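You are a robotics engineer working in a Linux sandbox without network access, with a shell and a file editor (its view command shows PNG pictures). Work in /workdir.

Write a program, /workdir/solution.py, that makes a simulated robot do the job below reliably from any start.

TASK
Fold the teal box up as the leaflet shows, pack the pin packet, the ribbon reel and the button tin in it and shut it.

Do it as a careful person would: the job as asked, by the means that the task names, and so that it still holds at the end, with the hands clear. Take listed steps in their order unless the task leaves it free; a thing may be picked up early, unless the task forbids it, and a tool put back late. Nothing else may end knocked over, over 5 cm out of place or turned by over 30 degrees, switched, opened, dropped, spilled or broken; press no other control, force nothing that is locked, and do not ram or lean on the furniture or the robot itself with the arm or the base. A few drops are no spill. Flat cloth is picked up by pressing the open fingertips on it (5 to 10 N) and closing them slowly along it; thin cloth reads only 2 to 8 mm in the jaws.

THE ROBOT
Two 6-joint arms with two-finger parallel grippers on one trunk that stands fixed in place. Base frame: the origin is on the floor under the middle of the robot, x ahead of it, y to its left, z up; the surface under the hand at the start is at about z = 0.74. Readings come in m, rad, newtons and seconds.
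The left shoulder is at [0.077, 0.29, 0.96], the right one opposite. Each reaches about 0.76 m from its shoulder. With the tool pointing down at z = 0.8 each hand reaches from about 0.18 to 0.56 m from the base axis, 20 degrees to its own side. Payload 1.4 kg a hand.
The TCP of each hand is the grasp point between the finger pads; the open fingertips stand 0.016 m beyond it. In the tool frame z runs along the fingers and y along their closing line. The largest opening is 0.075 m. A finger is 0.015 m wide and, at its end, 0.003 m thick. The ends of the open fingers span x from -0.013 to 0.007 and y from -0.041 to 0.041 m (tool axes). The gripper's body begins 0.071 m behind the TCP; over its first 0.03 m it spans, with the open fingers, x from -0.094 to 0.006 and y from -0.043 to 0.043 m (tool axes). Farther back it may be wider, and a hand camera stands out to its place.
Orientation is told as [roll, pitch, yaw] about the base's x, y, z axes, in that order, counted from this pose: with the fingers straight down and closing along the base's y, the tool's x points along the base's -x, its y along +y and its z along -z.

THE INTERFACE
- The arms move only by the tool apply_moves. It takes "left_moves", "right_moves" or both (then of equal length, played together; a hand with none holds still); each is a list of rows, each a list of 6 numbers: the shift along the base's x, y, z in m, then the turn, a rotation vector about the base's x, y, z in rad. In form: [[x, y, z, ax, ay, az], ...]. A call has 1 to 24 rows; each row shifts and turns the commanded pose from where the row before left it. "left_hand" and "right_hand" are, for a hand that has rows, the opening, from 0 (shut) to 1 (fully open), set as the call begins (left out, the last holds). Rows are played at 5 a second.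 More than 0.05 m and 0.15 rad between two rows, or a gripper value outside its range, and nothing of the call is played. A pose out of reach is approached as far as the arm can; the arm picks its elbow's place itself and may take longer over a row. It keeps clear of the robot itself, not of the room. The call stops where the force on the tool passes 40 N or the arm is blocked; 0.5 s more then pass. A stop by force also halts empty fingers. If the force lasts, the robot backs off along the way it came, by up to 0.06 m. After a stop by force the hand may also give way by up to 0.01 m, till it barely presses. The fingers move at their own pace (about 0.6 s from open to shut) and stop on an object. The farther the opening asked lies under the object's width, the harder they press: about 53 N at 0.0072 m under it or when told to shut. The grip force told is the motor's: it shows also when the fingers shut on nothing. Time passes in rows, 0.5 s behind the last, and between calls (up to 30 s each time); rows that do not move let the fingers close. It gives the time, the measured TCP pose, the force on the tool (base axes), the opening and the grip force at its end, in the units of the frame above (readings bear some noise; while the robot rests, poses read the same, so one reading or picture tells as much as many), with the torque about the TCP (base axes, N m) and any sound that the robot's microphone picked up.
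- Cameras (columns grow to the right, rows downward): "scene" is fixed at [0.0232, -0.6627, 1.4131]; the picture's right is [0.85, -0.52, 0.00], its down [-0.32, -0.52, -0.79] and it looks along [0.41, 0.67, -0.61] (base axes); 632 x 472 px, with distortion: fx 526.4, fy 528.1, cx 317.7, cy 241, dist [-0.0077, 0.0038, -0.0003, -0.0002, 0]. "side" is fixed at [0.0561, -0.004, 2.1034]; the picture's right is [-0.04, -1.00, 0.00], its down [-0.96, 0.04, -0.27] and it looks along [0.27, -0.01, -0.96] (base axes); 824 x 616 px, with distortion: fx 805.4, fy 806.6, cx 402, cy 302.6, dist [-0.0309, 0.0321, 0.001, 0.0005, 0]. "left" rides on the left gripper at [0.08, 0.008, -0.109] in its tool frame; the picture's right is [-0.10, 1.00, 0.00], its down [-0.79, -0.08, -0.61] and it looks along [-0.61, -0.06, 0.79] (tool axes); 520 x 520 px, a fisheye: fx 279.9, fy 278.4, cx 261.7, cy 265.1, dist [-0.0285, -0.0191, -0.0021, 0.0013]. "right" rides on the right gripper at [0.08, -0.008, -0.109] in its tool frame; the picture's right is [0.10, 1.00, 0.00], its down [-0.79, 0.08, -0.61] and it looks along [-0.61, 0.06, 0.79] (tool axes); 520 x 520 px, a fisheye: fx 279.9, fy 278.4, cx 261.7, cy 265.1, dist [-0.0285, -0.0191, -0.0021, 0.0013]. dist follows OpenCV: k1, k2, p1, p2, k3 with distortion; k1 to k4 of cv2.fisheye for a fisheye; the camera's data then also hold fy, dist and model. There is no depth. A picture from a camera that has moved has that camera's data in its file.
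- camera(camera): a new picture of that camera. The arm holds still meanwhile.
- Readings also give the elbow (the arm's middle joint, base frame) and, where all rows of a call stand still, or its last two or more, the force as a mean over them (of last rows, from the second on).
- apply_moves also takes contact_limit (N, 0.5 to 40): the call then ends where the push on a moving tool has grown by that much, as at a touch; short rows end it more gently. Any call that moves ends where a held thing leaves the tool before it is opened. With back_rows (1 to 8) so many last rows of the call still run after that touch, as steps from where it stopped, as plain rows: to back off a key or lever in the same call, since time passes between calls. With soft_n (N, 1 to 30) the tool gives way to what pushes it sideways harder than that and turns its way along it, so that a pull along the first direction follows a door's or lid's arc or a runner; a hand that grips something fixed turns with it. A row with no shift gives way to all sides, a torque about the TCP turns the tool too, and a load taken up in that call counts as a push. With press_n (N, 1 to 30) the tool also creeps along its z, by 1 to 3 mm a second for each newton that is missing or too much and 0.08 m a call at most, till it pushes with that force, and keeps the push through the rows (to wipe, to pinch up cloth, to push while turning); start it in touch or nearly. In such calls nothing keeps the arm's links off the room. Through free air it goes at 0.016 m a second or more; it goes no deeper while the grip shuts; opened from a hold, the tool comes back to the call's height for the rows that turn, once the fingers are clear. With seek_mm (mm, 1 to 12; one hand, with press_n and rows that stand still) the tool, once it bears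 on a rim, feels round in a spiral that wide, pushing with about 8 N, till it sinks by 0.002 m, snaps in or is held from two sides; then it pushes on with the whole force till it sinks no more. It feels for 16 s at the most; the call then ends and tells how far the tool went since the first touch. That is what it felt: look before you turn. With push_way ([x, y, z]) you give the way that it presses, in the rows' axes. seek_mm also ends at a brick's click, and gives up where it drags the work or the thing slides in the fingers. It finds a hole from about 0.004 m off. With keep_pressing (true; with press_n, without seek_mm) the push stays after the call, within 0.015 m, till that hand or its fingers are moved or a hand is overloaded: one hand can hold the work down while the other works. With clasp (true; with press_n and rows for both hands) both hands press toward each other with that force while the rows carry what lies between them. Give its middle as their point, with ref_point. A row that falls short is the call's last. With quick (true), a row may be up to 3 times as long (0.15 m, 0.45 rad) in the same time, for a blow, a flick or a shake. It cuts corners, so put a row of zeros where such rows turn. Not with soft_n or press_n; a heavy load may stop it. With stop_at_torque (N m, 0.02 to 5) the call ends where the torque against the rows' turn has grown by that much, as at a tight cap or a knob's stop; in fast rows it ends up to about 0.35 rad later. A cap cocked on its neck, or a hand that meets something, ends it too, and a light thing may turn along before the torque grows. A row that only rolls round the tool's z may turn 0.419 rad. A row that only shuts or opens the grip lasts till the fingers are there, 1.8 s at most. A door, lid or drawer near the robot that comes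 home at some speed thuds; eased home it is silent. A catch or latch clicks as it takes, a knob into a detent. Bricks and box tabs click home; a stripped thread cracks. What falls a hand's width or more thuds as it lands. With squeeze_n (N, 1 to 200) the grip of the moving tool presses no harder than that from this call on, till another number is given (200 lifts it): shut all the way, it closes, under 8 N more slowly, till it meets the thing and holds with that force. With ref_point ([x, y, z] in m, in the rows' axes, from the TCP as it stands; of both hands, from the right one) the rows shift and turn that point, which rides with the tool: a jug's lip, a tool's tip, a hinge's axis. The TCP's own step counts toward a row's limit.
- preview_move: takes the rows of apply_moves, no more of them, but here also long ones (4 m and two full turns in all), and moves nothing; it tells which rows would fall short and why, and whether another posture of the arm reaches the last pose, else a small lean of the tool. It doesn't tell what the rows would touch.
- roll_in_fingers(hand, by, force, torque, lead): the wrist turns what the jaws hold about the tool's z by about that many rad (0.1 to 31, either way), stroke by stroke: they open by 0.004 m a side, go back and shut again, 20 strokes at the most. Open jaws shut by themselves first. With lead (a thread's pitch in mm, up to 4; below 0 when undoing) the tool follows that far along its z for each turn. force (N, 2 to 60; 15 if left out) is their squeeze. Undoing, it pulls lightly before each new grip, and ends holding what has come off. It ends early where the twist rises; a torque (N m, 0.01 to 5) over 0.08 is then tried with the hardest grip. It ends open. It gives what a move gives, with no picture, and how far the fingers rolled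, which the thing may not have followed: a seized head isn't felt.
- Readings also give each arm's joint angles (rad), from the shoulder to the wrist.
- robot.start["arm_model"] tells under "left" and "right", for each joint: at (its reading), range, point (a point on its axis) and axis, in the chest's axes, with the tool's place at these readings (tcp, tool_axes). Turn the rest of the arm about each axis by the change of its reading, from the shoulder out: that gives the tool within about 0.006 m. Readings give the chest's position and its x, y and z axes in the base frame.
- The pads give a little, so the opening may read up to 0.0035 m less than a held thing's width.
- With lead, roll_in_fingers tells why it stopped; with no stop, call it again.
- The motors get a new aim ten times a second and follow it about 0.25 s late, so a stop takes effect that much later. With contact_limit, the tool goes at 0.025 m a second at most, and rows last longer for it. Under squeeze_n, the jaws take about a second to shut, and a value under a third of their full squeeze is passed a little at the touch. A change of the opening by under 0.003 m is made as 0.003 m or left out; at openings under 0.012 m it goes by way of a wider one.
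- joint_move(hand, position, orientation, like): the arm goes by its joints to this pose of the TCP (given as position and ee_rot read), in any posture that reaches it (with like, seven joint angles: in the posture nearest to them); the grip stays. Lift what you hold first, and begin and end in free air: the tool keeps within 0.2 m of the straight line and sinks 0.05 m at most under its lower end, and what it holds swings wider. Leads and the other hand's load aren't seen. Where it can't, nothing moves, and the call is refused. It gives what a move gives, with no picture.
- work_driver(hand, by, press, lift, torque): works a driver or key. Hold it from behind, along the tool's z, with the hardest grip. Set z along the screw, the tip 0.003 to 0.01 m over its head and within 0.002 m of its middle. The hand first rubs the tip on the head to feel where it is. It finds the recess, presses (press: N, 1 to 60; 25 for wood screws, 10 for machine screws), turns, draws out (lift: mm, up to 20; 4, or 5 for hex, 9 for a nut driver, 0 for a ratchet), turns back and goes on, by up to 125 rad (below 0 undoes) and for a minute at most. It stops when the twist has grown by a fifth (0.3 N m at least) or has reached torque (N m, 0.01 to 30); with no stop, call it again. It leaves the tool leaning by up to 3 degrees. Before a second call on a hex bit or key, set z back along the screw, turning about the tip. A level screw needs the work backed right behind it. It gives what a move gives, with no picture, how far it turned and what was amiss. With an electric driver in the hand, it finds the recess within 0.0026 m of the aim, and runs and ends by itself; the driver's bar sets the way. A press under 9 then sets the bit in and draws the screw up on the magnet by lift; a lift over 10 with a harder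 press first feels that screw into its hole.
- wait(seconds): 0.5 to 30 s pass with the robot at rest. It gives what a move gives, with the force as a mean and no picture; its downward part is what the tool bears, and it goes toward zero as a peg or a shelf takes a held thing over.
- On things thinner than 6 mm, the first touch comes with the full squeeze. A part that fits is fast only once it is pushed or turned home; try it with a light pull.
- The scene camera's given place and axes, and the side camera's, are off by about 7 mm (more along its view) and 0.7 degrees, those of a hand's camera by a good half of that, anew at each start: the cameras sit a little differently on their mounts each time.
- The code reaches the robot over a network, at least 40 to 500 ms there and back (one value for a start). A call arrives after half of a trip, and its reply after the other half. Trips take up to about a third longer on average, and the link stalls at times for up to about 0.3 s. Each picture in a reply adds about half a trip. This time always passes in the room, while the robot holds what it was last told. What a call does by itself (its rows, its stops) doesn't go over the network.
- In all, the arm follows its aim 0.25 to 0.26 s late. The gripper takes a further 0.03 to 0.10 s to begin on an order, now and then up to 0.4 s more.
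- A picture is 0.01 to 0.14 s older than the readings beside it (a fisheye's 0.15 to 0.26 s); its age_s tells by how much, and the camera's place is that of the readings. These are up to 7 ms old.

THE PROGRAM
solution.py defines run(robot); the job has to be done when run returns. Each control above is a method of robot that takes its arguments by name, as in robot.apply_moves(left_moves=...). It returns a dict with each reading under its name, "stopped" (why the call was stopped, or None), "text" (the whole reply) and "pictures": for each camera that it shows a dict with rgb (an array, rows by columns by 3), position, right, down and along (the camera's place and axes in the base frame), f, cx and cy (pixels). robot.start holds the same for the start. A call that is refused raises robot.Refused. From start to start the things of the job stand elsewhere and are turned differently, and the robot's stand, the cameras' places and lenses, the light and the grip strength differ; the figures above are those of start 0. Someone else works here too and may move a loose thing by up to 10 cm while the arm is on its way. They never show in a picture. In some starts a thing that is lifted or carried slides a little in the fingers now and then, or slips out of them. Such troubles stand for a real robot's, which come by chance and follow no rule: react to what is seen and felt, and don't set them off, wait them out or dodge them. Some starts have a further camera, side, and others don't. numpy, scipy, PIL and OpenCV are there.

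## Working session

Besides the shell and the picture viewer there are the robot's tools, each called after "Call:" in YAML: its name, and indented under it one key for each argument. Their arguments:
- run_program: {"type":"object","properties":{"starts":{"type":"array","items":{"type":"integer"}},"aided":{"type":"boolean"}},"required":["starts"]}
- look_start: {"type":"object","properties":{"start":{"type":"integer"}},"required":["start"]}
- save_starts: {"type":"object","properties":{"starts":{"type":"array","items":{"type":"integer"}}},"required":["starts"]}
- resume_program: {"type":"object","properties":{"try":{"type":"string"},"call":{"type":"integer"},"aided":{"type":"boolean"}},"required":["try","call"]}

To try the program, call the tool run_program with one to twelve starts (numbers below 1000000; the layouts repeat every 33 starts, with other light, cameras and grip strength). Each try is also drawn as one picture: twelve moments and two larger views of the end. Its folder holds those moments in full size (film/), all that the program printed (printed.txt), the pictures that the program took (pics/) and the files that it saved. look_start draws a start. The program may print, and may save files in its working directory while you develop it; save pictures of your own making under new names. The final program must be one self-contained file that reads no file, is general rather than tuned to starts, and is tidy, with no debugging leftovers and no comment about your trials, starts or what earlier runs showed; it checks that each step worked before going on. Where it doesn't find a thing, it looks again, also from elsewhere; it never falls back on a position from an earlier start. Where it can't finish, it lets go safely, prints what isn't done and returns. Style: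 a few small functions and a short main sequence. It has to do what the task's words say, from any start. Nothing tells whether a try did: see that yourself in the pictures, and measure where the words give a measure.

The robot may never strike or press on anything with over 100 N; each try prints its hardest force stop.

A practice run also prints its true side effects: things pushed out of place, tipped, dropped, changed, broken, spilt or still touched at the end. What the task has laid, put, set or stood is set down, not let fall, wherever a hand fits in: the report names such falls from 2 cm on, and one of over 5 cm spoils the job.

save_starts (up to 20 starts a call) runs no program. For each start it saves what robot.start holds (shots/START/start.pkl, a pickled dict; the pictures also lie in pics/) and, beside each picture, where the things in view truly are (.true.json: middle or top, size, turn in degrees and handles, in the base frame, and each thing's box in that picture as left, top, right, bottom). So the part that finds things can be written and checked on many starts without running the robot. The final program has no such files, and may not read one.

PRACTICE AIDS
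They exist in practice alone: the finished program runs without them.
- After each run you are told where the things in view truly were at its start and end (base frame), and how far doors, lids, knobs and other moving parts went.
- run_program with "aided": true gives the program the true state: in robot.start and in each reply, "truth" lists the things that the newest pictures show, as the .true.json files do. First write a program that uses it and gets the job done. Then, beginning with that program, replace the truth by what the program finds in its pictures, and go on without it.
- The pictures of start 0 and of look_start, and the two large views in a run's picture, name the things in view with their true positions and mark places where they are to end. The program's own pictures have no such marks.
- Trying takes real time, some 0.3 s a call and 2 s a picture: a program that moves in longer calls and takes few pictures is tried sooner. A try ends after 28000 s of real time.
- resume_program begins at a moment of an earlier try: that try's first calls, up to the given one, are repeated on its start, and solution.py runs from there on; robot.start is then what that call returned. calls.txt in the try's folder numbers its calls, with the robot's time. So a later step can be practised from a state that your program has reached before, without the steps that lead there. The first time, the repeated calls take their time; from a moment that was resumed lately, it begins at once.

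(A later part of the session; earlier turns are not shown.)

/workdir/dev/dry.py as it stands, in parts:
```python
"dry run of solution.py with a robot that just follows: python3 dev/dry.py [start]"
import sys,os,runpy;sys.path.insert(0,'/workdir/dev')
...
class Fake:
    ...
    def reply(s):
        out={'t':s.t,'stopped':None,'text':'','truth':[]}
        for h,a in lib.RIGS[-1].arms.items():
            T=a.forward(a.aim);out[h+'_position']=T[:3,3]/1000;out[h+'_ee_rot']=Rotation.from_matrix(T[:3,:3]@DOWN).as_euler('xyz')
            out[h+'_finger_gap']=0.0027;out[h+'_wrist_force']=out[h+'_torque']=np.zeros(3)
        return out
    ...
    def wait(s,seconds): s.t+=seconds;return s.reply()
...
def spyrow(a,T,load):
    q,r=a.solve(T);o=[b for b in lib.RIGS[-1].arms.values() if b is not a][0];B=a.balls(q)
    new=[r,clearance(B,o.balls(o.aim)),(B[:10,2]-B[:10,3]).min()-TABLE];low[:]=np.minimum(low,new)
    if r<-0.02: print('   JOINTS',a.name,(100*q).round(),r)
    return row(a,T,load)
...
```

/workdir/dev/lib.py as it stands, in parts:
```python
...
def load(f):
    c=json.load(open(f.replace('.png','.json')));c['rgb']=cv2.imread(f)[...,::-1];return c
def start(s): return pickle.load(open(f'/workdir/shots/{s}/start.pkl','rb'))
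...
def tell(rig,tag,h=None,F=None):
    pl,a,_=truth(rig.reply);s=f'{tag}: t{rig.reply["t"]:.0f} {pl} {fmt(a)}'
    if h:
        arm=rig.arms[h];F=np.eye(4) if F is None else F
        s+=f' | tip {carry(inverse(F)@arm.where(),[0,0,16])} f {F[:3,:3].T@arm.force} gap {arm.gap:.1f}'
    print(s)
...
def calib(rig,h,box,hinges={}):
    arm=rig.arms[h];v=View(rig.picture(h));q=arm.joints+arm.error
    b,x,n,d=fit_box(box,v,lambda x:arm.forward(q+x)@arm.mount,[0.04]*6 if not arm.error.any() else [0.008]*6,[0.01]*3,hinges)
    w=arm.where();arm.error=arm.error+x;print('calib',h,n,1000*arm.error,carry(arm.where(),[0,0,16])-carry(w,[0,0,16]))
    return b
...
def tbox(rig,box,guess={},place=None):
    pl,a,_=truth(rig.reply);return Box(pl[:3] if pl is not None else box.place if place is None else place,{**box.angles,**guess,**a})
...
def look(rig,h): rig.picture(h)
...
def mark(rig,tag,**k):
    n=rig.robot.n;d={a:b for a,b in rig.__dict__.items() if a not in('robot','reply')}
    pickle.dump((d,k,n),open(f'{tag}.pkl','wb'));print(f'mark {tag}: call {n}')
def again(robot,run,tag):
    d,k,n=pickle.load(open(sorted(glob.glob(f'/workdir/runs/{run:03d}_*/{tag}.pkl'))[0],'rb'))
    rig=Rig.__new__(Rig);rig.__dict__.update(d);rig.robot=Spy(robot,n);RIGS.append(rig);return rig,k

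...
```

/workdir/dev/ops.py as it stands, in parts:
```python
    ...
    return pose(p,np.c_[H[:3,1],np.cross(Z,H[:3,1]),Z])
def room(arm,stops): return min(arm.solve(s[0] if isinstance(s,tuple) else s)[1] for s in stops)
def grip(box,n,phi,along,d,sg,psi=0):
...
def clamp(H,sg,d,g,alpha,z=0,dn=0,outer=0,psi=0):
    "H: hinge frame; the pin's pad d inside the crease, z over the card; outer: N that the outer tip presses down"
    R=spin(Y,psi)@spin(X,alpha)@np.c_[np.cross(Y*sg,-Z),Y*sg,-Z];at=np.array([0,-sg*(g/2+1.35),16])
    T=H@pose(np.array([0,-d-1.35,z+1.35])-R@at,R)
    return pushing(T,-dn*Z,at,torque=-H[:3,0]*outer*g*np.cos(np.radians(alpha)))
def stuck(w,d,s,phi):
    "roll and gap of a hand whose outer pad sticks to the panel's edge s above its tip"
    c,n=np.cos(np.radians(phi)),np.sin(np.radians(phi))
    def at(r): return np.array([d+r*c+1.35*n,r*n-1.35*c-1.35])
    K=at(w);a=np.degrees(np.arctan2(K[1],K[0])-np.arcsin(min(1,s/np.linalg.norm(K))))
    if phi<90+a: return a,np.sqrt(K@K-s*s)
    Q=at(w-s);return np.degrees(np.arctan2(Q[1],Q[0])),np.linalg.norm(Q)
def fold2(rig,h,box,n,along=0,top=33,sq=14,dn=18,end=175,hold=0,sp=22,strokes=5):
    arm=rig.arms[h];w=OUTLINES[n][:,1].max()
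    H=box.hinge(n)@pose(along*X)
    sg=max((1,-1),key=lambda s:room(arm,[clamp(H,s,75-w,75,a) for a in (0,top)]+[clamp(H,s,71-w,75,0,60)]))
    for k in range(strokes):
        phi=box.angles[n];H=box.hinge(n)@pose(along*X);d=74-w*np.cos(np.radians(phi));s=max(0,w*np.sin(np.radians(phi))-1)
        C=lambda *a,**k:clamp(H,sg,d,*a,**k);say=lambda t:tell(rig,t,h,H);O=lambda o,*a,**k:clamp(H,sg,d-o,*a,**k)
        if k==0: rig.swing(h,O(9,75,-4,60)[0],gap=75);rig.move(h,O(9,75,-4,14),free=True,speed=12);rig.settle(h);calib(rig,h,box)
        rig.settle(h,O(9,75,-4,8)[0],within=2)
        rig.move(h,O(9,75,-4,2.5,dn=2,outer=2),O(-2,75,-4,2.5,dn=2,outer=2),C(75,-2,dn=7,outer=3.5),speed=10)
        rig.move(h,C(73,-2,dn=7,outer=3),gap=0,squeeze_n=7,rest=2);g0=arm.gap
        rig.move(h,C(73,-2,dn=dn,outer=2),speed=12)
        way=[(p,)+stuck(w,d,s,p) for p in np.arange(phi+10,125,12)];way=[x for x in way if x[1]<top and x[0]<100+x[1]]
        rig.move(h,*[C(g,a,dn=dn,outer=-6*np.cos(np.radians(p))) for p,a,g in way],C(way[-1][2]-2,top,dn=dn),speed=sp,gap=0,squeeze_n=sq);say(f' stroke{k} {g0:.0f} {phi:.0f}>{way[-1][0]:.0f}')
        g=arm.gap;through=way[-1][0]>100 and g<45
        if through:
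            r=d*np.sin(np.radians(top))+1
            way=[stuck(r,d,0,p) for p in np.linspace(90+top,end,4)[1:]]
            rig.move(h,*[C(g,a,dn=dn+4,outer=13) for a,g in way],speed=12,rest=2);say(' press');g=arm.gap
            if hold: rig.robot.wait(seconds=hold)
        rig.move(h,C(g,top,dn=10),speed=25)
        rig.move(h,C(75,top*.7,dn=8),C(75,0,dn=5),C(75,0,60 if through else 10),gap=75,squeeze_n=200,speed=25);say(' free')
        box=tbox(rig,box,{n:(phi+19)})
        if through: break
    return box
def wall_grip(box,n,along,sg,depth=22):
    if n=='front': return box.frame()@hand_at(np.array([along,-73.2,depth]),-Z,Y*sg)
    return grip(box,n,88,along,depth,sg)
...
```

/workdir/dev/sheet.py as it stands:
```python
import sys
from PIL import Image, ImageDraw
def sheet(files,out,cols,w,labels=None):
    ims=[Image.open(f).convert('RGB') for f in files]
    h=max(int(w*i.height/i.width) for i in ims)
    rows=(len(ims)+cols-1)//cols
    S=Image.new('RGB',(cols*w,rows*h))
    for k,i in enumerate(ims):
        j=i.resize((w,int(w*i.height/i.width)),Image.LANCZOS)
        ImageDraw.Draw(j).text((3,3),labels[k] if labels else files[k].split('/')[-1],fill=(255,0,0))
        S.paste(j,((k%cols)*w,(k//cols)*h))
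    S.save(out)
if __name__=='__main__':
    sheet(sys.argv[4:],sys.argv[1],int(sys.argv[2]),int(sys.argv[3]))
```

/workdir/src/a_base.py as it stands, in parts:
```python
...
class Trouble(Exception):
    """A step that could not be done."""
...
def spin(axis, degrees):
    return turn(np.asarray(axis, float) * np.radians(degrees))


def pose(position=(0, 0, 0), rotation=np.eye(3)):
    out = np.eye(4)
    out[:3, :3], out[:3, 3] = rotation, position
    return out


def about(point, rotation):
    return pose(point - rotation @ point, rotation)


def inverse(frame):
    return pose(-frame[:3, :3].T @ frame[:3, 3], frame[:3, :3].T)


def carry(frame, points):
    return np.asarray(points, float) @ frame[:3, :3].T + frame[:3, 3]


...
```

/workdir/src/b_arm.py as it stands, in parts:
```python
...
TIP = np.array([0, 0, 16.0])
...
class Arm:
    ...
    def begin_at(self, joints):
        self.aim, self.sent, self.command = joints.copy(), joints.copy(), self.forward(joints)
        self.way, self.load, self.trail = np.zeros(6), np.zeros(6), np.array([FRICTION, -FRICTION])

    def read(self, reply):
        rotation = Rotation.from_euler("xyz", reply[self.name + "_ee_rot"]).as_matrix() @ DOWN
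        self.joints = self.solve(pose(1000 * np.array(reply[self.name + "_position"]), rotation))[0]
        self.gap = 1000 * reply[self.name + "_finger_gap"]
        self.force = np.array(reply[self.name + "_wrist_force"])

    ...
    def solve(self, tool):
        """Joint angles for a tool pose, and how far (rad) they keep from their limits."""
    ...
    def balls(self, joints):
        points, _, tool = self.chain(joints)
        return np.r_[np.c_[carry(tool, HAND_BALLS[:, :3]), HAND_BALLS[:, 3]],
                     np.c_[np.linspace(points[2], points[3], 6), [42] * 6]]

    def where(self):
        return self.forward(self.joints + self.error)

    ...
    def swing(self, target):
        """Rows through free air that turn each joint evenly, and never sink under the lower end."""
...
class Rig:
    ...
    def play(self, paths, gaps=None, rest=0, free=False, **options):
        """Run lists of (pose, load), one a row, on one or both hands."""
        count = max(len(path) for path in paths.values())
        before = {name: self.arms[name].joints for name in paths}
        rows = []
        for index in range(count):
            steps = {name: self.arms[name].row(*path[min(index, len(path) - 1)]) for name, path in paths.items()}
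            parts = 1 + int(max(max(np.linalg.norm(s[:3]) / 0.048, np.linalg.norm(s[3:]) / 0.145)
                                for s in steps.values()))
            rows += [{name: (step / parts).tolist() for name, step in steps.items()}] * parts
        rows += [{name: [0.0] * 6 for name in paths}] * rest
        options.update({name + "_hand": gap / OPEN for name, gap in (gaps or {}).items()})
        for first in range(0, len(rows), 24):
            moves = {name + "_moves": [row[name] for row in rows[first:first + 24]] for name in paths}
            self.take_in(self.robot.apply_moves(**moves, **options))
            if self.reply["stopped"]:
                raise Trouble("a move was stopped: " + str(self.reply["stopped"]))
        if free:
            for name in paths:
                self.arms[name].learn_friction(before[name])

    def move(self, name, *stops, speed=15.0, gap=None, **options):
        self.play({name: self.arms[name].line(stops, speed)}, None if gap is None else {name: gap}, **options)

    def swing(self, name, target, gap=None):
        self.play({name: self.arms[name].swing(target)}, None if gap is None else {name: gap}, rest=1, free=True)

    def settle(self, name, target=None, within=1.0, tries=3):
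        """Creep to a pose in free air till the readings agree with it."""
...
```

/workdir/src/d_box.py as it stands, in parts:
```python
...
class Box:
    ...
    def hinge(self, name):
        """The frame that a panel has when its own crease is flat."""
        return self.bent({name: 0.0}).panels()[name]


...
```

```bash
cd /workdir; cat > /tmp/p3.py <<'E'
import sys;sys.path.insert(0,'/workdir/dev')
from ops import *
rows=pickle.load(open('dev/prevrows.pkl','rb'));R=Arm('right',start(26))
o=[]
for T,h in rows:
    if h and T[2,2]<-.999:
        tip=carry(T,TIP);cam=carry(T,[80,-8,-109]);o.append((tip[2],np.degrees(np.arctan2(T[1,0],T[0,0]))%360-180,tip[0],tip[1],cam[0],cam[1]))
o=np.array(sorted(o))
for z in (740,790,840,900):
    print(z);print(' '.join(f'({a:.0f}: {x:.0f},{y:.0f} c{cx:.0f})' for _,a,x,y,cx,cy in sorted(o[np.abs(o[:,0]-z)<1].tolist(),key=lambda r:r[1])))
E
python3 /tmp/p3.py
```

```text
740
(-154: 199,-486 c267) (-152: 236,-465 c303) (-139: 241,-448 c296) (-130: 194,-477 c239) (-129: 186,-477 c230) (-123: 265,-353 c302) (-108: 254,-345 c271) (-100: 244,-290 c250) (-99: 160,-452 c164) (-96: 237,-285 c237) (-91: 163,-444 c157) (-90: 151,-442 c144) (-88: 229,-253 c219) (-85: 228,-378 c213) (-81: 227,-212 c206) (-79: 227,-399 c203) (-76: 178,-438 c151) (-65: 177,-434 c136) (-63: 202,-420 c158) (-59: 220,-354 c172) (-59: 220,-279 c171) (-58: 218,-228 c169) (-46: 183,-423 c121) (-39: 193,-407 c127) (-38: 205,18 c137) (-36: 204,-211 c135) (-34: 203,-344 c132) (-32: 201,-304 c129) (-31: 200,-18 c128) (-30: 199,5 c126) (-24: 161,-451 c85) (-19: 188,-93 c109) (-19: 202,-256 c123) (-16: 187,-209 c108) (-14: 205,-323 c126) (1: 205,-330 c125) (4: 189,-182 c110) (9: 204,-304 c126) (10: 201,-335 c123) (12: 192,-185 c116) (15: 195,-341 c120) (18: 189,-425 c115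) (26: 198,-274 c130) (31: 201,-380 c136) (31: 201,-112 c137) (31: 201,-285 c137) (39: 208,-239 c151) (40: 208,-188 c152) (40: 210,-299 c154) (43: 210,-127 c157) (45: 213,-206 c162) (50: 215,-266 c171) (51: 216,-373 c171) (51: 218,-349 c174) (54: 217,-323 c177) (54: 218,-110 c178) (67: 224,-131 c199) (71: 226,-50 c208) (72: 225,-189 c208) (72: 227,-315 c211) (72: 225,-189 c209) (73: 226,-266 c210) (75: 228,-257 c214) (75: 228,-291 c214) (78: 227,-41 c218) (79: 229,-290 c222) (98: 242,-285 c261) (100: 244,-229 c266) (106: 252,-250 c282) (112: 258,-118 c295) (118: 264,-140 c309) (123: 267,-219 c317) (125: 270,-92 c322) (161: 272,18 c350)
790
(-118: 200,-467 c230) (-100: 214,-454 c221) (-93: 230,-258 c226) (-89: 228,-346 c219) (-87: 227,-291 c215) (-80: 225,-219 c204) (-77: 226,-332 c200) (-68: 224,-249 c188) (-55: 218,-220 c166) (-55: 181,-418 c129) (-45: 211,-211 c149) (-29: 200,-234 c127) (-21: 214,-342 c137) (-16: 186,-116 c106) (-14: 161,-446 c82) (-14: 185,-140 c105) (-10: 212,-344 c132) (-2: 212,-331 c132) (18: 190,-410 c116) (31: 200,-482 c136) (45: 212,-293 c162) (54: 217,-318 c177) (71: 223,-118 c204) (78: 226,-298 c218) (83: 226,-331 c225) (90: 227,-181 c235) (93: 231,-273 c244) (114: 255,-70 c294) (116: 258,-209 c300) (137: 273,-37 c336)
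840
(-95: 152,-448 c151) (-85: 209,-264 c194) (-84: 208,-345 c192) (-79: 208,-369 c185) (-70: 207,-349 c173) (-70: 208,-332 c172) (-66: 206,-161 c167) (-63: 176,-423 c133) (-55: 170,-425 c117) (-53: 202,-230 c147) (-47: 204,-374 c144) (-40: 196,-48 c130) (-31: 175,-408 c103) (-30: 190,13 c117) (-25: 188,-110 c112) (-23: 219,-349 c142) (-13: 178,-169 c98) (-6: 166,-461 c86) (-3: 173,-394 c93) (-2: 172,-215 c92) (2: 172,-162 c93) (7: 176,-425 c97) (10: 215,-240 c137) (27: 189,-441 c122) (39: 197,-414 c140) (61: 205,-153 c173) (66: 206,-156 c180) (68: 205,-250 c182) (94: 209,-258 c223) (100: 211,-181 c233) (103: 212,-310 c237) (127: 210,-189 c264) (129: 209,-237 c266) (132: 208,-203 c268) (154: 199,-114 c275)
900
(-130: 143,-398 c188) (-120: 193,-326 c226) (-117: 151,-387 c181) (-77: 183,-262 c157) (-61: 184,-275 c138) (-60: 150,-202 c103) (-52: 177,-252 c121) (-38: 109,-177 c41) (-36: 108,-179 c39) (-32: 164,-236 c92) (-5: 197,-324 c117) (2: 193,-277 c113) (9: 138,-231 c61) (12: 186,-312 c109) (15: 183,-308 c108) (18: 155,-217 c82) (57: 165,-285 c128) (64: 168,-371 c139) (76: 184,-337 c172) (88: 147,-233 c153) (95: 168,-238 c182) (117: 158,-217 c201) (122: 123,-197 c173) (149: 111,-184 c184) (149: 124,-190 c197)
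```

```bash
cd /workdir; cat > /tmp/p3.py <<'E'
import sys;sys.path.insert(0,'/workdir/dev')
from ops import *
rows=pickle.load(open('dev/prevrows.pkl','rb'));R=Arm('right',start(26))
cs=[]
for T,h in rows:
    if not h: continue
    q=R.solve(T)[0];b=R.balls(q)
    d=np.linalg.norm(np.maximum(np.stack([b[:,0]-175,b[:,2]-912,np.abs(b[:,1])-435],-1),0),axis=-1)-b[:,3]
    e=np.hypot(np.linalg.norm(b[:,:2]-R.base[:2],axis=-1),np.maximum(b[:,2]-1040,0))-65-b[:,3]
    c=min(d.min(),e.min());cs.append(c)
    if c>8: print(carry(T,TIP).round(),np.degrees(q).round(),d.min().round(),e.min().round(),T[:3,2].round(2),T[:3,0].round(2))
print(np.percentile(cs,[10,50,90,95,100]))
E
python3 /tmp/p3.py
```

```text
[188.   3. 840.] [ 54.  22. 111.  42. -19.  23.] 11.0 96.0 [-0.2  0.3 -0.9] [-0.8 -0.5  0.1]
[ 198. -214.  790.] [  1.  29. 131.  51. -17.  51.] 23.0 74.0 [-0.5  0.3 -0.8] [-0.4  0.7  0.5]
[ 203. -446.  840.] [-66.  13. 127.  57. -11.  57.] 12.0 84.0 [ 0.1  0.3 -0.9] [0.6 0.8 0.3]
[ 168. -472.  760.] [-93.  32. 137.  31. -29.  49.] 10.0 84.0 [ 0.5  0.3 -0.8] [0.7 0.5 0.6]
[ 183. -466.  760.] [-88.  34. 133.  36. -27.  59.] 13.0 90.0 [ 0.4  0.4 -0.8] [0.8 0.3 0.6]
[ 206. -354.  840.] [-22.  -1. 137.  60.  12.  86.] 11.0 54.0 [-0.3 -0.1 -0.9] [ 0.2  0.9 -0.2]
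[-28.  -12.    0.7   3.1  22.7]
```

```bash
cd /workdir; python3 - <<'E'
s=open('src/b_arm.py').read()
s=s.replace('''    def where(self):''','''    def room(self, stops):
        """How far (rad, or their like) a route keeps from the joints' ends and from the robot's stand."""
        least = np.inf
        for stop in stops:
            joints, room = self.solve(stop[0] if isinstance(stop, tuple) else stop)
            balls = self.balls(joints)
            x, y, z = (balls[:, :3] - self.base).T
            stand = np.linalg.norm(np.maximum([x - 115, np.abs(balls[:, 1]) - 435, z + 48], 0), axis=0)
            column = np.hypot(np.hypot(x, y), np.maximum(z - 80, 0)) - 65
            least = min(least, room, ((np.minimum(stand, column) - balls[:, 3]).min() - 8) / 150)
        return least

    def where(self):''')
s=s.replace('''            if self.reply["stopped"]:
                raise Trouble("a move was stopped: " + str(self.reply["stopped"]))
''','''            if self.reply["stopped"] or "out of reach" in self.reply["text"]:
                for name in paths:
                    self.arms[name].begin_at(self.arms[name].joints)
                raise Trouble("a move was cut short: " + str(self.reply["stopped"] or "out of reach"))
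''')
open('src/b_arm.py','w').write(s)
s=open('dev/ops.py').read()
s=s.replace("def room(arm,stops): return min(arm.solve(s[0] if isinstance(s,tuple) else s)[1] for s in stops)","def room(arm,stops): return arm.room(stops)")
a=s.index('def fold2');b=s.index('def wall_grip')
s=s[:a]+'''def level(rig,h,H,sg,C):
    arm=rig.arms[h]
    for _ in range(3):
        rig.move(h,C(75,-2,dn=17,outer=8.5),speed=14,rest=1)
        m=inverse(H)@arm.where();c=carry(m,TIP);off=-2.06-np.degrees(np.arcsin(m[2,1]*sg))
        if not os.environ.get('DRY'): arm.error=arm.solve(H@pose(-c[2]*Z)@about(c,spin(X,off))@m)[0]-arm.joints
        print(f'   level dz {-c[2]:.1f} roll {off:.1f} f {arm.force[2]:.0f}')
        if abs(off)<1.5 and abs(c[2])<3: break
def fold2(rig,h,box,n,along=0,top=33,sq=14,dn=18,end=175,hold=0,sp=22,strokes=5):
    arm=rig.arms[h];w=OUTLINES[n][:,1].max()
    H=box.hinge(n)@pose(along*X)
    sg=max((1,-1),key=lambda s:room(arm,[clamp(H,s,75-w,75,a) for a in (0,top)]+[clamp(H,s,71-w,75,0,60)]))
    margin=8
    for k in range(strokes):
        phi=box.angles[n];H=box.hinge(n)@pose(along*X);edge=w*np.cos(np.radians(phi));d=75-margin-edge;s=max(0,w*np.sin(np.radians(phi))-1)
        C=lambda *a,**k:clamp(H,sg,d,*a,**k);say=lambda t:tell(rig,t,h,H)
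        if k==0: rig.swing(h,C(75,-2,60)[0],gap=75);rig.move(h,C(75,-2,30),free=True,speed=12);rig.settle(h);calib(rig,h,box)
        rig.settle(h,C(75,-2,8)[0],within=2);rig.move(h,C(75,-2),speed=10)
        level(rig,h,H,sg,C)
        rig.move(h,C(75-margin,-2,dn=dn,outer=2.5),gap=0,squeeze_n=7,rest=4);g0=arm.gap
        if not os.environ.get('DRY'): H=H@pose((g0-75+margin)*Y*0);dd=g0-edge
        else: dd=d
        way=[(p,)+stuck(w,dd,s,p) for p in np.arange(phi+10,125,12)];way=[x for x in way if x[1]<top and x[0]<100+x[1]]
        rig.move(h,*[C(g,a,dn=dn,outer=-6*np.cos(np.radians(p))) for p,a,g in way],C(way[-1][2]-2,top,dn=dn),speed=sp,gap=0,squeeze_n=sq);say(f' stroke{k} {g0:.0f} {phi:.0f}>{way[-1][0]:.0f}')
        g=arm.gap;through=way[-1][0]>100 and g<45
        if through:
            r=dd*np.sin(np.radians(top))+1
            way=[stuck(r,dd,0,p) for p in np.linspace(90+top,end,4)[1:]]
            rig.move(h,*[C(g,a,dn=dn+4,outer=13) for a,g in way],speed=12,rest=2);say(' press');g=arm.gap
            if hold: rig.robot.wait(seconds=hold)
        rig.move(h,C(g,top,dn=10),speed=25)
        rig.move(h,C(75,top*.7,dn=8),C(75,0,dn=5),C(75,0,60 if through else 10),gap=75,squeeze_n=200,speed=25);look(rig,h);say(' free')
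        box=tbox(rig,box,{n:(phi+19)});margin=4
        if through: break
    return box
'''+s[b:]
open('dev/ops.py','w').write(s)
s=open('dev/dry.py').read()
s=s.replace("q,r=a.solve(T);","q=a.solve(T)[0];r=a.room([T]);")
open('dev/dry.py','w').write(s)
E
cat > solution.py <<'E'
import sys;sys.path.insert(0,'/workdir/dev')
from ops import *
def run(robot):
    rig,k=again(robot,45,'C')
    box=k['box'];h='right';arm=rig.arms[h];L=rig.arms['left']
    box=fold2(rig,h,box,'left wing',along=10,hold=10,strokes=4);mark(rig,'lw',box=box)
    box=fold2(rig,h,box,'right wing',along=-10,hold=0,strokes=4);mark(rig,'rw',box=box)
    box=fold2(rig,h,box,'flap',hold=10,strokes=4);mark(rig,'wings',box=box)
E
python3 dev/dry.py 26 2>&1 | grep -av '^ *File\|\^\^\|level' | tail -32
```

```text
[176] 
 stroke0 3 1>59: t19 room 0.25 arms 262 table 50
 free: t23 room 0.45 arms 392 table 35
 stroke1 3 20>102: t32 room 0.46 arms 393 table 46
 press: t35 room 0.46 arms 393 table 44
 free: t50 room 0.42 arms 391 table 35
 stroke0 3 0>58: t63 room 0.26 arms 385 table 50
 free: t67 room 0.28 arms 387 table 35
 stroke1 3 19>101: t76 room 0.29 arms 387 table 47
 press: t79 room 0.39 arms 395 table 44
 free: t84 room 0.32 arms 386 table 35
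 stroke0 3 1>59: t100 room 0.35 arms 396 table 51
 free: t104 room 0.45 arms 388 table 36
 stroke1 3 20>90: t113 room 0.45 arms 398 table 48
 free: t116 room 0.45 arms 383 table 36
 stroke2 3 39>109: t126 room 0.45 arms 391 table 46
 press: t129 room 0.51 arms 391 table 45
 free: t144 room 0.46 arms 378 table 36
```

Call:
resume_program:
  try: "045_start26"
  call: 175
  aided: true

```text
start 26: the program ran to its end; ended at 675 s after 121 calls; force stops 0; side effects: none; picture: runs/047_start26/film.png
truly, at the start (base frame, m): teal box middle [0.429, -0.182, 0.741], turned -87.0 degrees; pin packet middle [0.438, 0.128, 0.756], turned -87.0 degrees; teal box inside top [0.431, -0.182, 0.743], turned -87.0 degrees; ribbon reel middle [0.363, 0.122, 0.756], turned 90.0 degrees; button tin middle [0.287, 0.131, 0.756], turned -98.0 degrees; teal box left front ear middle [0.323, -0.085, 0.741], turned to -0.0 degrees (shut 90.0, open 0.0); goods tray middle [0.363, 0.127, 0.745], turned -90.0 degrees; teal box wall top middle [0.306, -0.189, 0.741], turned to -0.0 degrees (shut 90.0, open 0.0); teal box front wall middle [0.331, -0.188, 0.741], turned to -0.0 degrees (shut 90.0, open 0.0); teal box inner wall middle [0.282, -0.191, 0.741], turned to 0.0 degrees (shut 90.0, open 0.0); teal box left side middle [0.423, -0.079, 0.741], turned to 0.0 degrees (shut 90.0, open 0.0); teal box right front ear middle [0.335, -0.291, 0.741], turned to -0.0 degrees (shut 90.0, open 0.0); teal box right side middle [0.435, -0.285, 0.741], turned to 0.0 degrees (shut 90.0, open 0.0); teal box left back ear middle [0.521, -0.074, 0.741], turned to 0.0 degrees (shut 90.0, open 0.0); teal box back wall middle [0.527, -0.177, 0.741], turned to -0.0 degrees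 (shut 90.0, open 0.0); teal box right back ear middle [0.533, -0.28, 0.741], turned to 0.0 degrees (shut 90.0, open 0.0)
truly, at the end (base frame, m): teal box middle [0.373, -0.119, 0.741], turned 164.0 degrees; pin packet middle [0.438, 0.128, 0.756], turned -87.0 degrees; teal box inside top [0.373, -0.121, 0.743], turned 164.0 degrees; button tin middle [0.287, 0.131, 0.756], turned -98.0 degrees; teal box lid flap middle [0.304, -0.368, 0.758], turned to 103.5 degrees (shut 90.0, open 0.0); teal box lid middle [0.322, -0.303, 0.741], turned to -0.0 degrees (shut 90.0, open 0.0); teal box left lid wing middle [0.407, -0.33, 0.752], turned to 41.6 degrees (shut 90.0, open 0.0); teal box right lid wing middle [0.231, -0.281, 0.742], turned to 0.4 degrees (shut 90.0, open 0.0); teal box back wall middle [0.347, -0.214, 0.741], turned to 0.0 degrees (shut 90.0, open 0.0); teal box left back ear middle [0.408, -0.21, 0.763], turned to 78.8 degrees (shut 90.0, open 0.0); teal box right back ear middle [0.296, -0.178, 0.763], turned to 79.6 degrees (shut 90.0, open 0.0); goods tray middle [0.363, 0.127, 0.745], turned -90.0 degrees; teal box left side middle [0.452, -0.141, 0.763], turned to 89.0 degrees (shut 90.0, open 0.0); teal box right side middle [0.294, -0.097, 0.763], turned to 89.0 degrees (shut 90.0, open 0.0); teal box right front ear middle [0.34, -0.034, 0.763], turned to 89.5 degrees (shut 90.0, open 0.0); teal box inner wall middle [0.392, -0.052, 0.765], turned to 99.6 degrees (shut 90.0, open 0.0)
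truly, parts that move: teal box left front ear turns from 90 (shut) to 0 (open) degrees: -0 at the start, -0 to 89.5 on the way, 89.5 at the end; teal box wall top turns from 90 (shut) to 0 (open) degrees: -0 at the start, -0 to 79.5 on the way, 79.3 at the end; teal box front wall turns from 90 (shut) to 0 (open) degrees: -0 at the start, -0 to 89.4 on the way, 89.4 at the end; teal box inner wall turns from 90 (shut) to 0 (open) degrees: 0 at the start, 0 to 99.6 on the way, 99.6 at the end; teal box left side turns from 90 (shut) to 0 (open) degrees: 0 at the start, 0 to 89.3 on the way, 89 at the end; teal box right front ear turns from 90 (shut) to 0 (open) degrees: -0 at the start, -0 to 89.5 on the way, 89.5 at the end; teal box right side turns from 90 (shut) to 0 (open) degrees: 0 at the start, 0 to 89.3 on the way, 89 at the end; teal box left back ear turns from 90 (shut) to 0 (open) degrees: 0 at the start, 0 to 79.5 on the way, 78.8 at the end
ip [ 0.1  3.1 15.6] f [-0.9 -0.2 -0.8] gap 74.7
   level dz -0.6 roll -0.4 f 22
 stroke1 54 0>46: t562 [ 377. -148.  167.  742.    0.] Rim79 In100 LS89 LB79 LW42 RS89 RB80 | tip [  3.2 -23.9   7.6] f [-0.3  0.5 14.7] gap 24.2
 free: t566 [ 375. -148.  166.  741.    0.] Rim79 In100 LS89 LB79 LW42 RS89 RB80 | tip [ 1.   0.8 15.1] f [-1.2  0.6 -0.8] gap 74.8
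   level dz 0.4 roll -0.1 f 23
 stroke2 58 0>58: t577 [ 372. -146.  165.  742.    0.] Rim79 In100 LS89 LB79 LW42 RS89 RB80 | tip [  4.4 -31.6   1.9] f [-0.6  1.  11.2] gap 0.0
 free: t580 [ 372. -146.  165.  741.    0.] Rim79 In100 LS89 LB79 LW42 RS89 RB80 | tip [ 1.9  0.  15.2] f [ 0.2 -0.  -0.5] gap 74.7
   level dz -0.2 roll -0.4 f 22
 stroke3 48 0>46: t591 [ 367. -143.  164.  742.    0.] Rim79 In100 LS89 LB79 LW42 RS89 RB80 | tip [  4.8 -28.2   1. ] f [ 0.5  1.9 11.4] gap 0.0
 free: t594 [ 367. -143.  164.  742.    0.] Rim79 In100 LS89 LB79 LW42 RS89 RB80 | tip [ 1.7  1.7 14.2] f [-0.7  0.  -1.1] gap 74.8
mark rw: call 254
calib right 115 [ -22.9  -81.3  100.6 -108.7  -16.1   12.4] [-4.4 -2.6  2.9]
   level dz -2.6 roll -0.9 f 21
 stroke0 62 1>59: t614 [ 367. -145.  164.  742.    0.] Rim79 In100 Fl6 LS89 LB79 LW42 RS89 RB80 | tip [-1.7 -7.5 13.8] f [ 0.6  1.9 16.4] gap 40.3
 free: t617 [ 367. -145.  164.  741.    0.] In100 Fl6 LS89 LB79 LW42 RS89 RF90 RB80 | tip [-0.   7.4 10. ] f [ 0.9 -0.8 -0.8] gap 75.0
   level dz -0.0 roll 0.1 f 21
 stroke1 71 6>64: t626 [ 367. -148.  164.  742.    0.] Rim79 In100 Fl13 LS89 LB79 LW42 RS89 RB80 | tip [-0.7 -9.9 16.4] f [ 0.3  2.2 15.1] gap 50.3
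 free: t630 [ 367. -149.  164.  741.    0.] Rim79 In100 Fl13 LS89 LB79 LW42 RS89 RB80 | tip [-5.7  4.1 13.1] f [-0.   0.4 -0.8] gap 74.8
   level dz -0.4 roll 0.3 f 20
 stroke2 69 13>83: t640 [ 369. -138.  164.  742.    0.] Rim79 In100 Fl64 LS89 LB79 LW42 RS89 RB80 | tip [-3.1 -8.5 15.2] f [-1.7  4.6 11.7] gap 42.3
 free: t643 [ 373. -120.  165.  741.    0.] F89 Rim79 Fl37 LS89 LB79 LW42 RS89 RB80 | tip [-3.9  3.8 11.4] f [-0.3  0.3  0. ] gap 74.7
   level dz 0.5 roll -0.2 f 18
 stroke3 62 37>119: t656 [ 372. -121.  165.  742.    0.] Rim79 In100 Fl141 LS89 LB79 LW42 RS89 RB80 | tip [ -0.9 -26.6  10.3] f [ 1.6  2.5 14.4] gap 26.9
 press: t659 [ 372. -121.  165.  742.    0.] Rim79 In100 Fl172 LS89 LB79 LW42 RS89 RB80 | tip [  0.4 -31.4   5.4] f [ 0.3 -0.1 21.7] gap 0.0
 free: t674 [ 373. -119.  164.  741.    0.] Rim79 In100 Fl104 LS89 LB79 LW42 RS89 RB80 | tip [-6.3 -6.5 63.3] f [ 0.2 -0.5 -1.1] gap 74.7
mark wings: call 296
```

```bash
cd /workdir; sed 's/Rim79 In100//; s/LS89 LB79//; s/RS89 RB80//' runs/047_start26/printed.txt | cut -c1-190 | head -34; ls runs/047_start26/pics | grep png; python3 dev/sheet.py view/a.png 4 330 $(ls runs/047_start26/pics/*right.png | head -12)
```

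```text
calib right 99 [-11.7  -5.   17.4 -27.7 -13.2   5.7] [-5.8  2.8 -6.3]
   level dz 4.5 roll 0.4 f 18
   level dz 0.8 roll 1.3 f 19
 stroke0 68 1>59: t484 [ 405. -159.  171.  742.    0.] Rim79 In99 LS89 LB80 LW11  | tip [ -2.6 -15.3  14.2] f [-0.7  0.9 11.5] gap 49.7
 free: t488 [ 409. -160.  171.  742.    0.] Rim79 In99 LS89 LB80 LW11  | tip [-1.6 14.5 13.8] f [-0.2 -0.4 -0.7] gap 74.7
   level dz -1.2 roll 0.3 f 23
 stroke1 69 11>81: t498 [ 406. -158.  170.  742.    0.] Rim79 In99 LS89 LB80 LW30  | tip [ -2.4 -20.7  14.6] f [-0.1  2.4  6.5] gap 42.0
 free: t501 [ 408. -159.  170.  742.    0.] Rim79 In99 LS89 LB80 LW30  | tip [-1.   7.7 13.3] f [-1.5 -1.3 -0.1] gap 75.0
   level dz -0.2 roll 0.4 f 23
 stroke2 70 30>124: t511 [ 405. -156.  169.  742.    0.]   LW88  | tip [ -2.7 -26.8  14.5] f [0.  4.5 7.6] gap 41.0
 press: t514 [ 395. -150.  165.  742.    0.]   LW34  | tip [ -1.  -21.5   4.1] f [-1.6  0.5 22. ] gap 28.8
 free: t529 [ 383. -151.  167.  742.    0.]   LW42  | tip [-0.9  3.9 69.1] f [ 0.  -0.1  0.1] gap 75.0
mark lw: call 211
calib right 127 [-10.8 -57.1  70.5 -84.4 -17.   17.4] [3.7 1.6 2.3]
   level dz -0.5 roll -0.6 f 27
 stroke0 54 0>46: t549 [ 381. -149.  167.  742.    0.]   LW42  | tip [  3.  -20.2   8.4] f [ 1.3  0.2 16. ] gap 21.1
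 free: t552 [ 379. -150.  167.  741.    0.]   LW42  | tip [ 0.1  3.1 15.6] f [-0.9 -0.2 -0.8] gap 74.7
   level dz -0.6 roll -0.4 f 22
 stroke1 54 0>46: t562 [ 377. -148.  167.  742.    0.]   LW42  | tip [  3.2 -23.9   7.6] f [-0.3  0.5 14.7] gap 24.2
 free: t566 [ 375. -148.  166.  741.    0.]   LW42  | tip [ 1.   0.8 15.1] f [-1.2  0.6 -0.8] gap 74.8
   level dz 0.4 roll -0.1 f 23
 stroke2 58 0>58: t577 [ 372. -146.  165.  742.    0.]   LW42  | tip [  4.4 -31.6   1.9] f [-0.6  1.  11.2] gap 0.0
 free: t580 [ 372. -146.  165.  741.    0.]   LW42  | tip [ 1.9  0.  15.2] f [ 0.2 -0.  -0.5] gap 74.7
   level dz -0.2 roll -0.4 f 22
 stroke3 48 0>46: t591 [ 367. -143.  164.  742.    0.]   LW42  | tip [  4.8 -28.2   1. ] f [ 0.5  1.9 11.4] gap 0.0
 free: t594 [ 367. -143.  164.  742.    0.]   LW42  | tip [ 1.7  1.7 14.2] f [-0.7  0.  -1.1] gap 74.8
mark rw: call 254
calib right 115 [ -22.9  -81.3  100.6 -108.7  -16.1   12.4] [-4.4 -2.6  2.9]
   level dz -2.6 roll -0.9 f 21
 stroke0 62 1>59: t614 [ 367. -145.  164.  742.    0.]  Fl6  LW42  | tip [-1.7 -7.5 13.8] f [ 0.6  1.9 16.4] gap 40.3
 free: t617 [ 367. -145.  164.  741.    0.] In100 Fl6  LW42 RS89 RF90 RB80 | tip [-0.   7.4 10. ] f [ 0.9 -0.8 -0.8] gap 75.0
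   level dz -0.0 roll 0.1 f 21
 stroke1 71 6>64: t626 [ 367. -148.  164.  742.    0.]  Fl13  LW42  | tip [-0.7 -9.9 16.4] f [ 0.3  2.2 15.1] gap 50.3
 free: t630 [ 367. -149.  164.  741.    0.]  Fl13  LW42  | tip [-5.7  4.1 13.1] f [-0.   0.4 -0.8] gap 74.8
229_right.png
241_right.png
249_right.png
260_right.png
266_right.png
277_right.png
286_right.png
295_right.png
305_right.png
311_right.png
320_right.png
328_right.png
336_right.png
349_right.png
```

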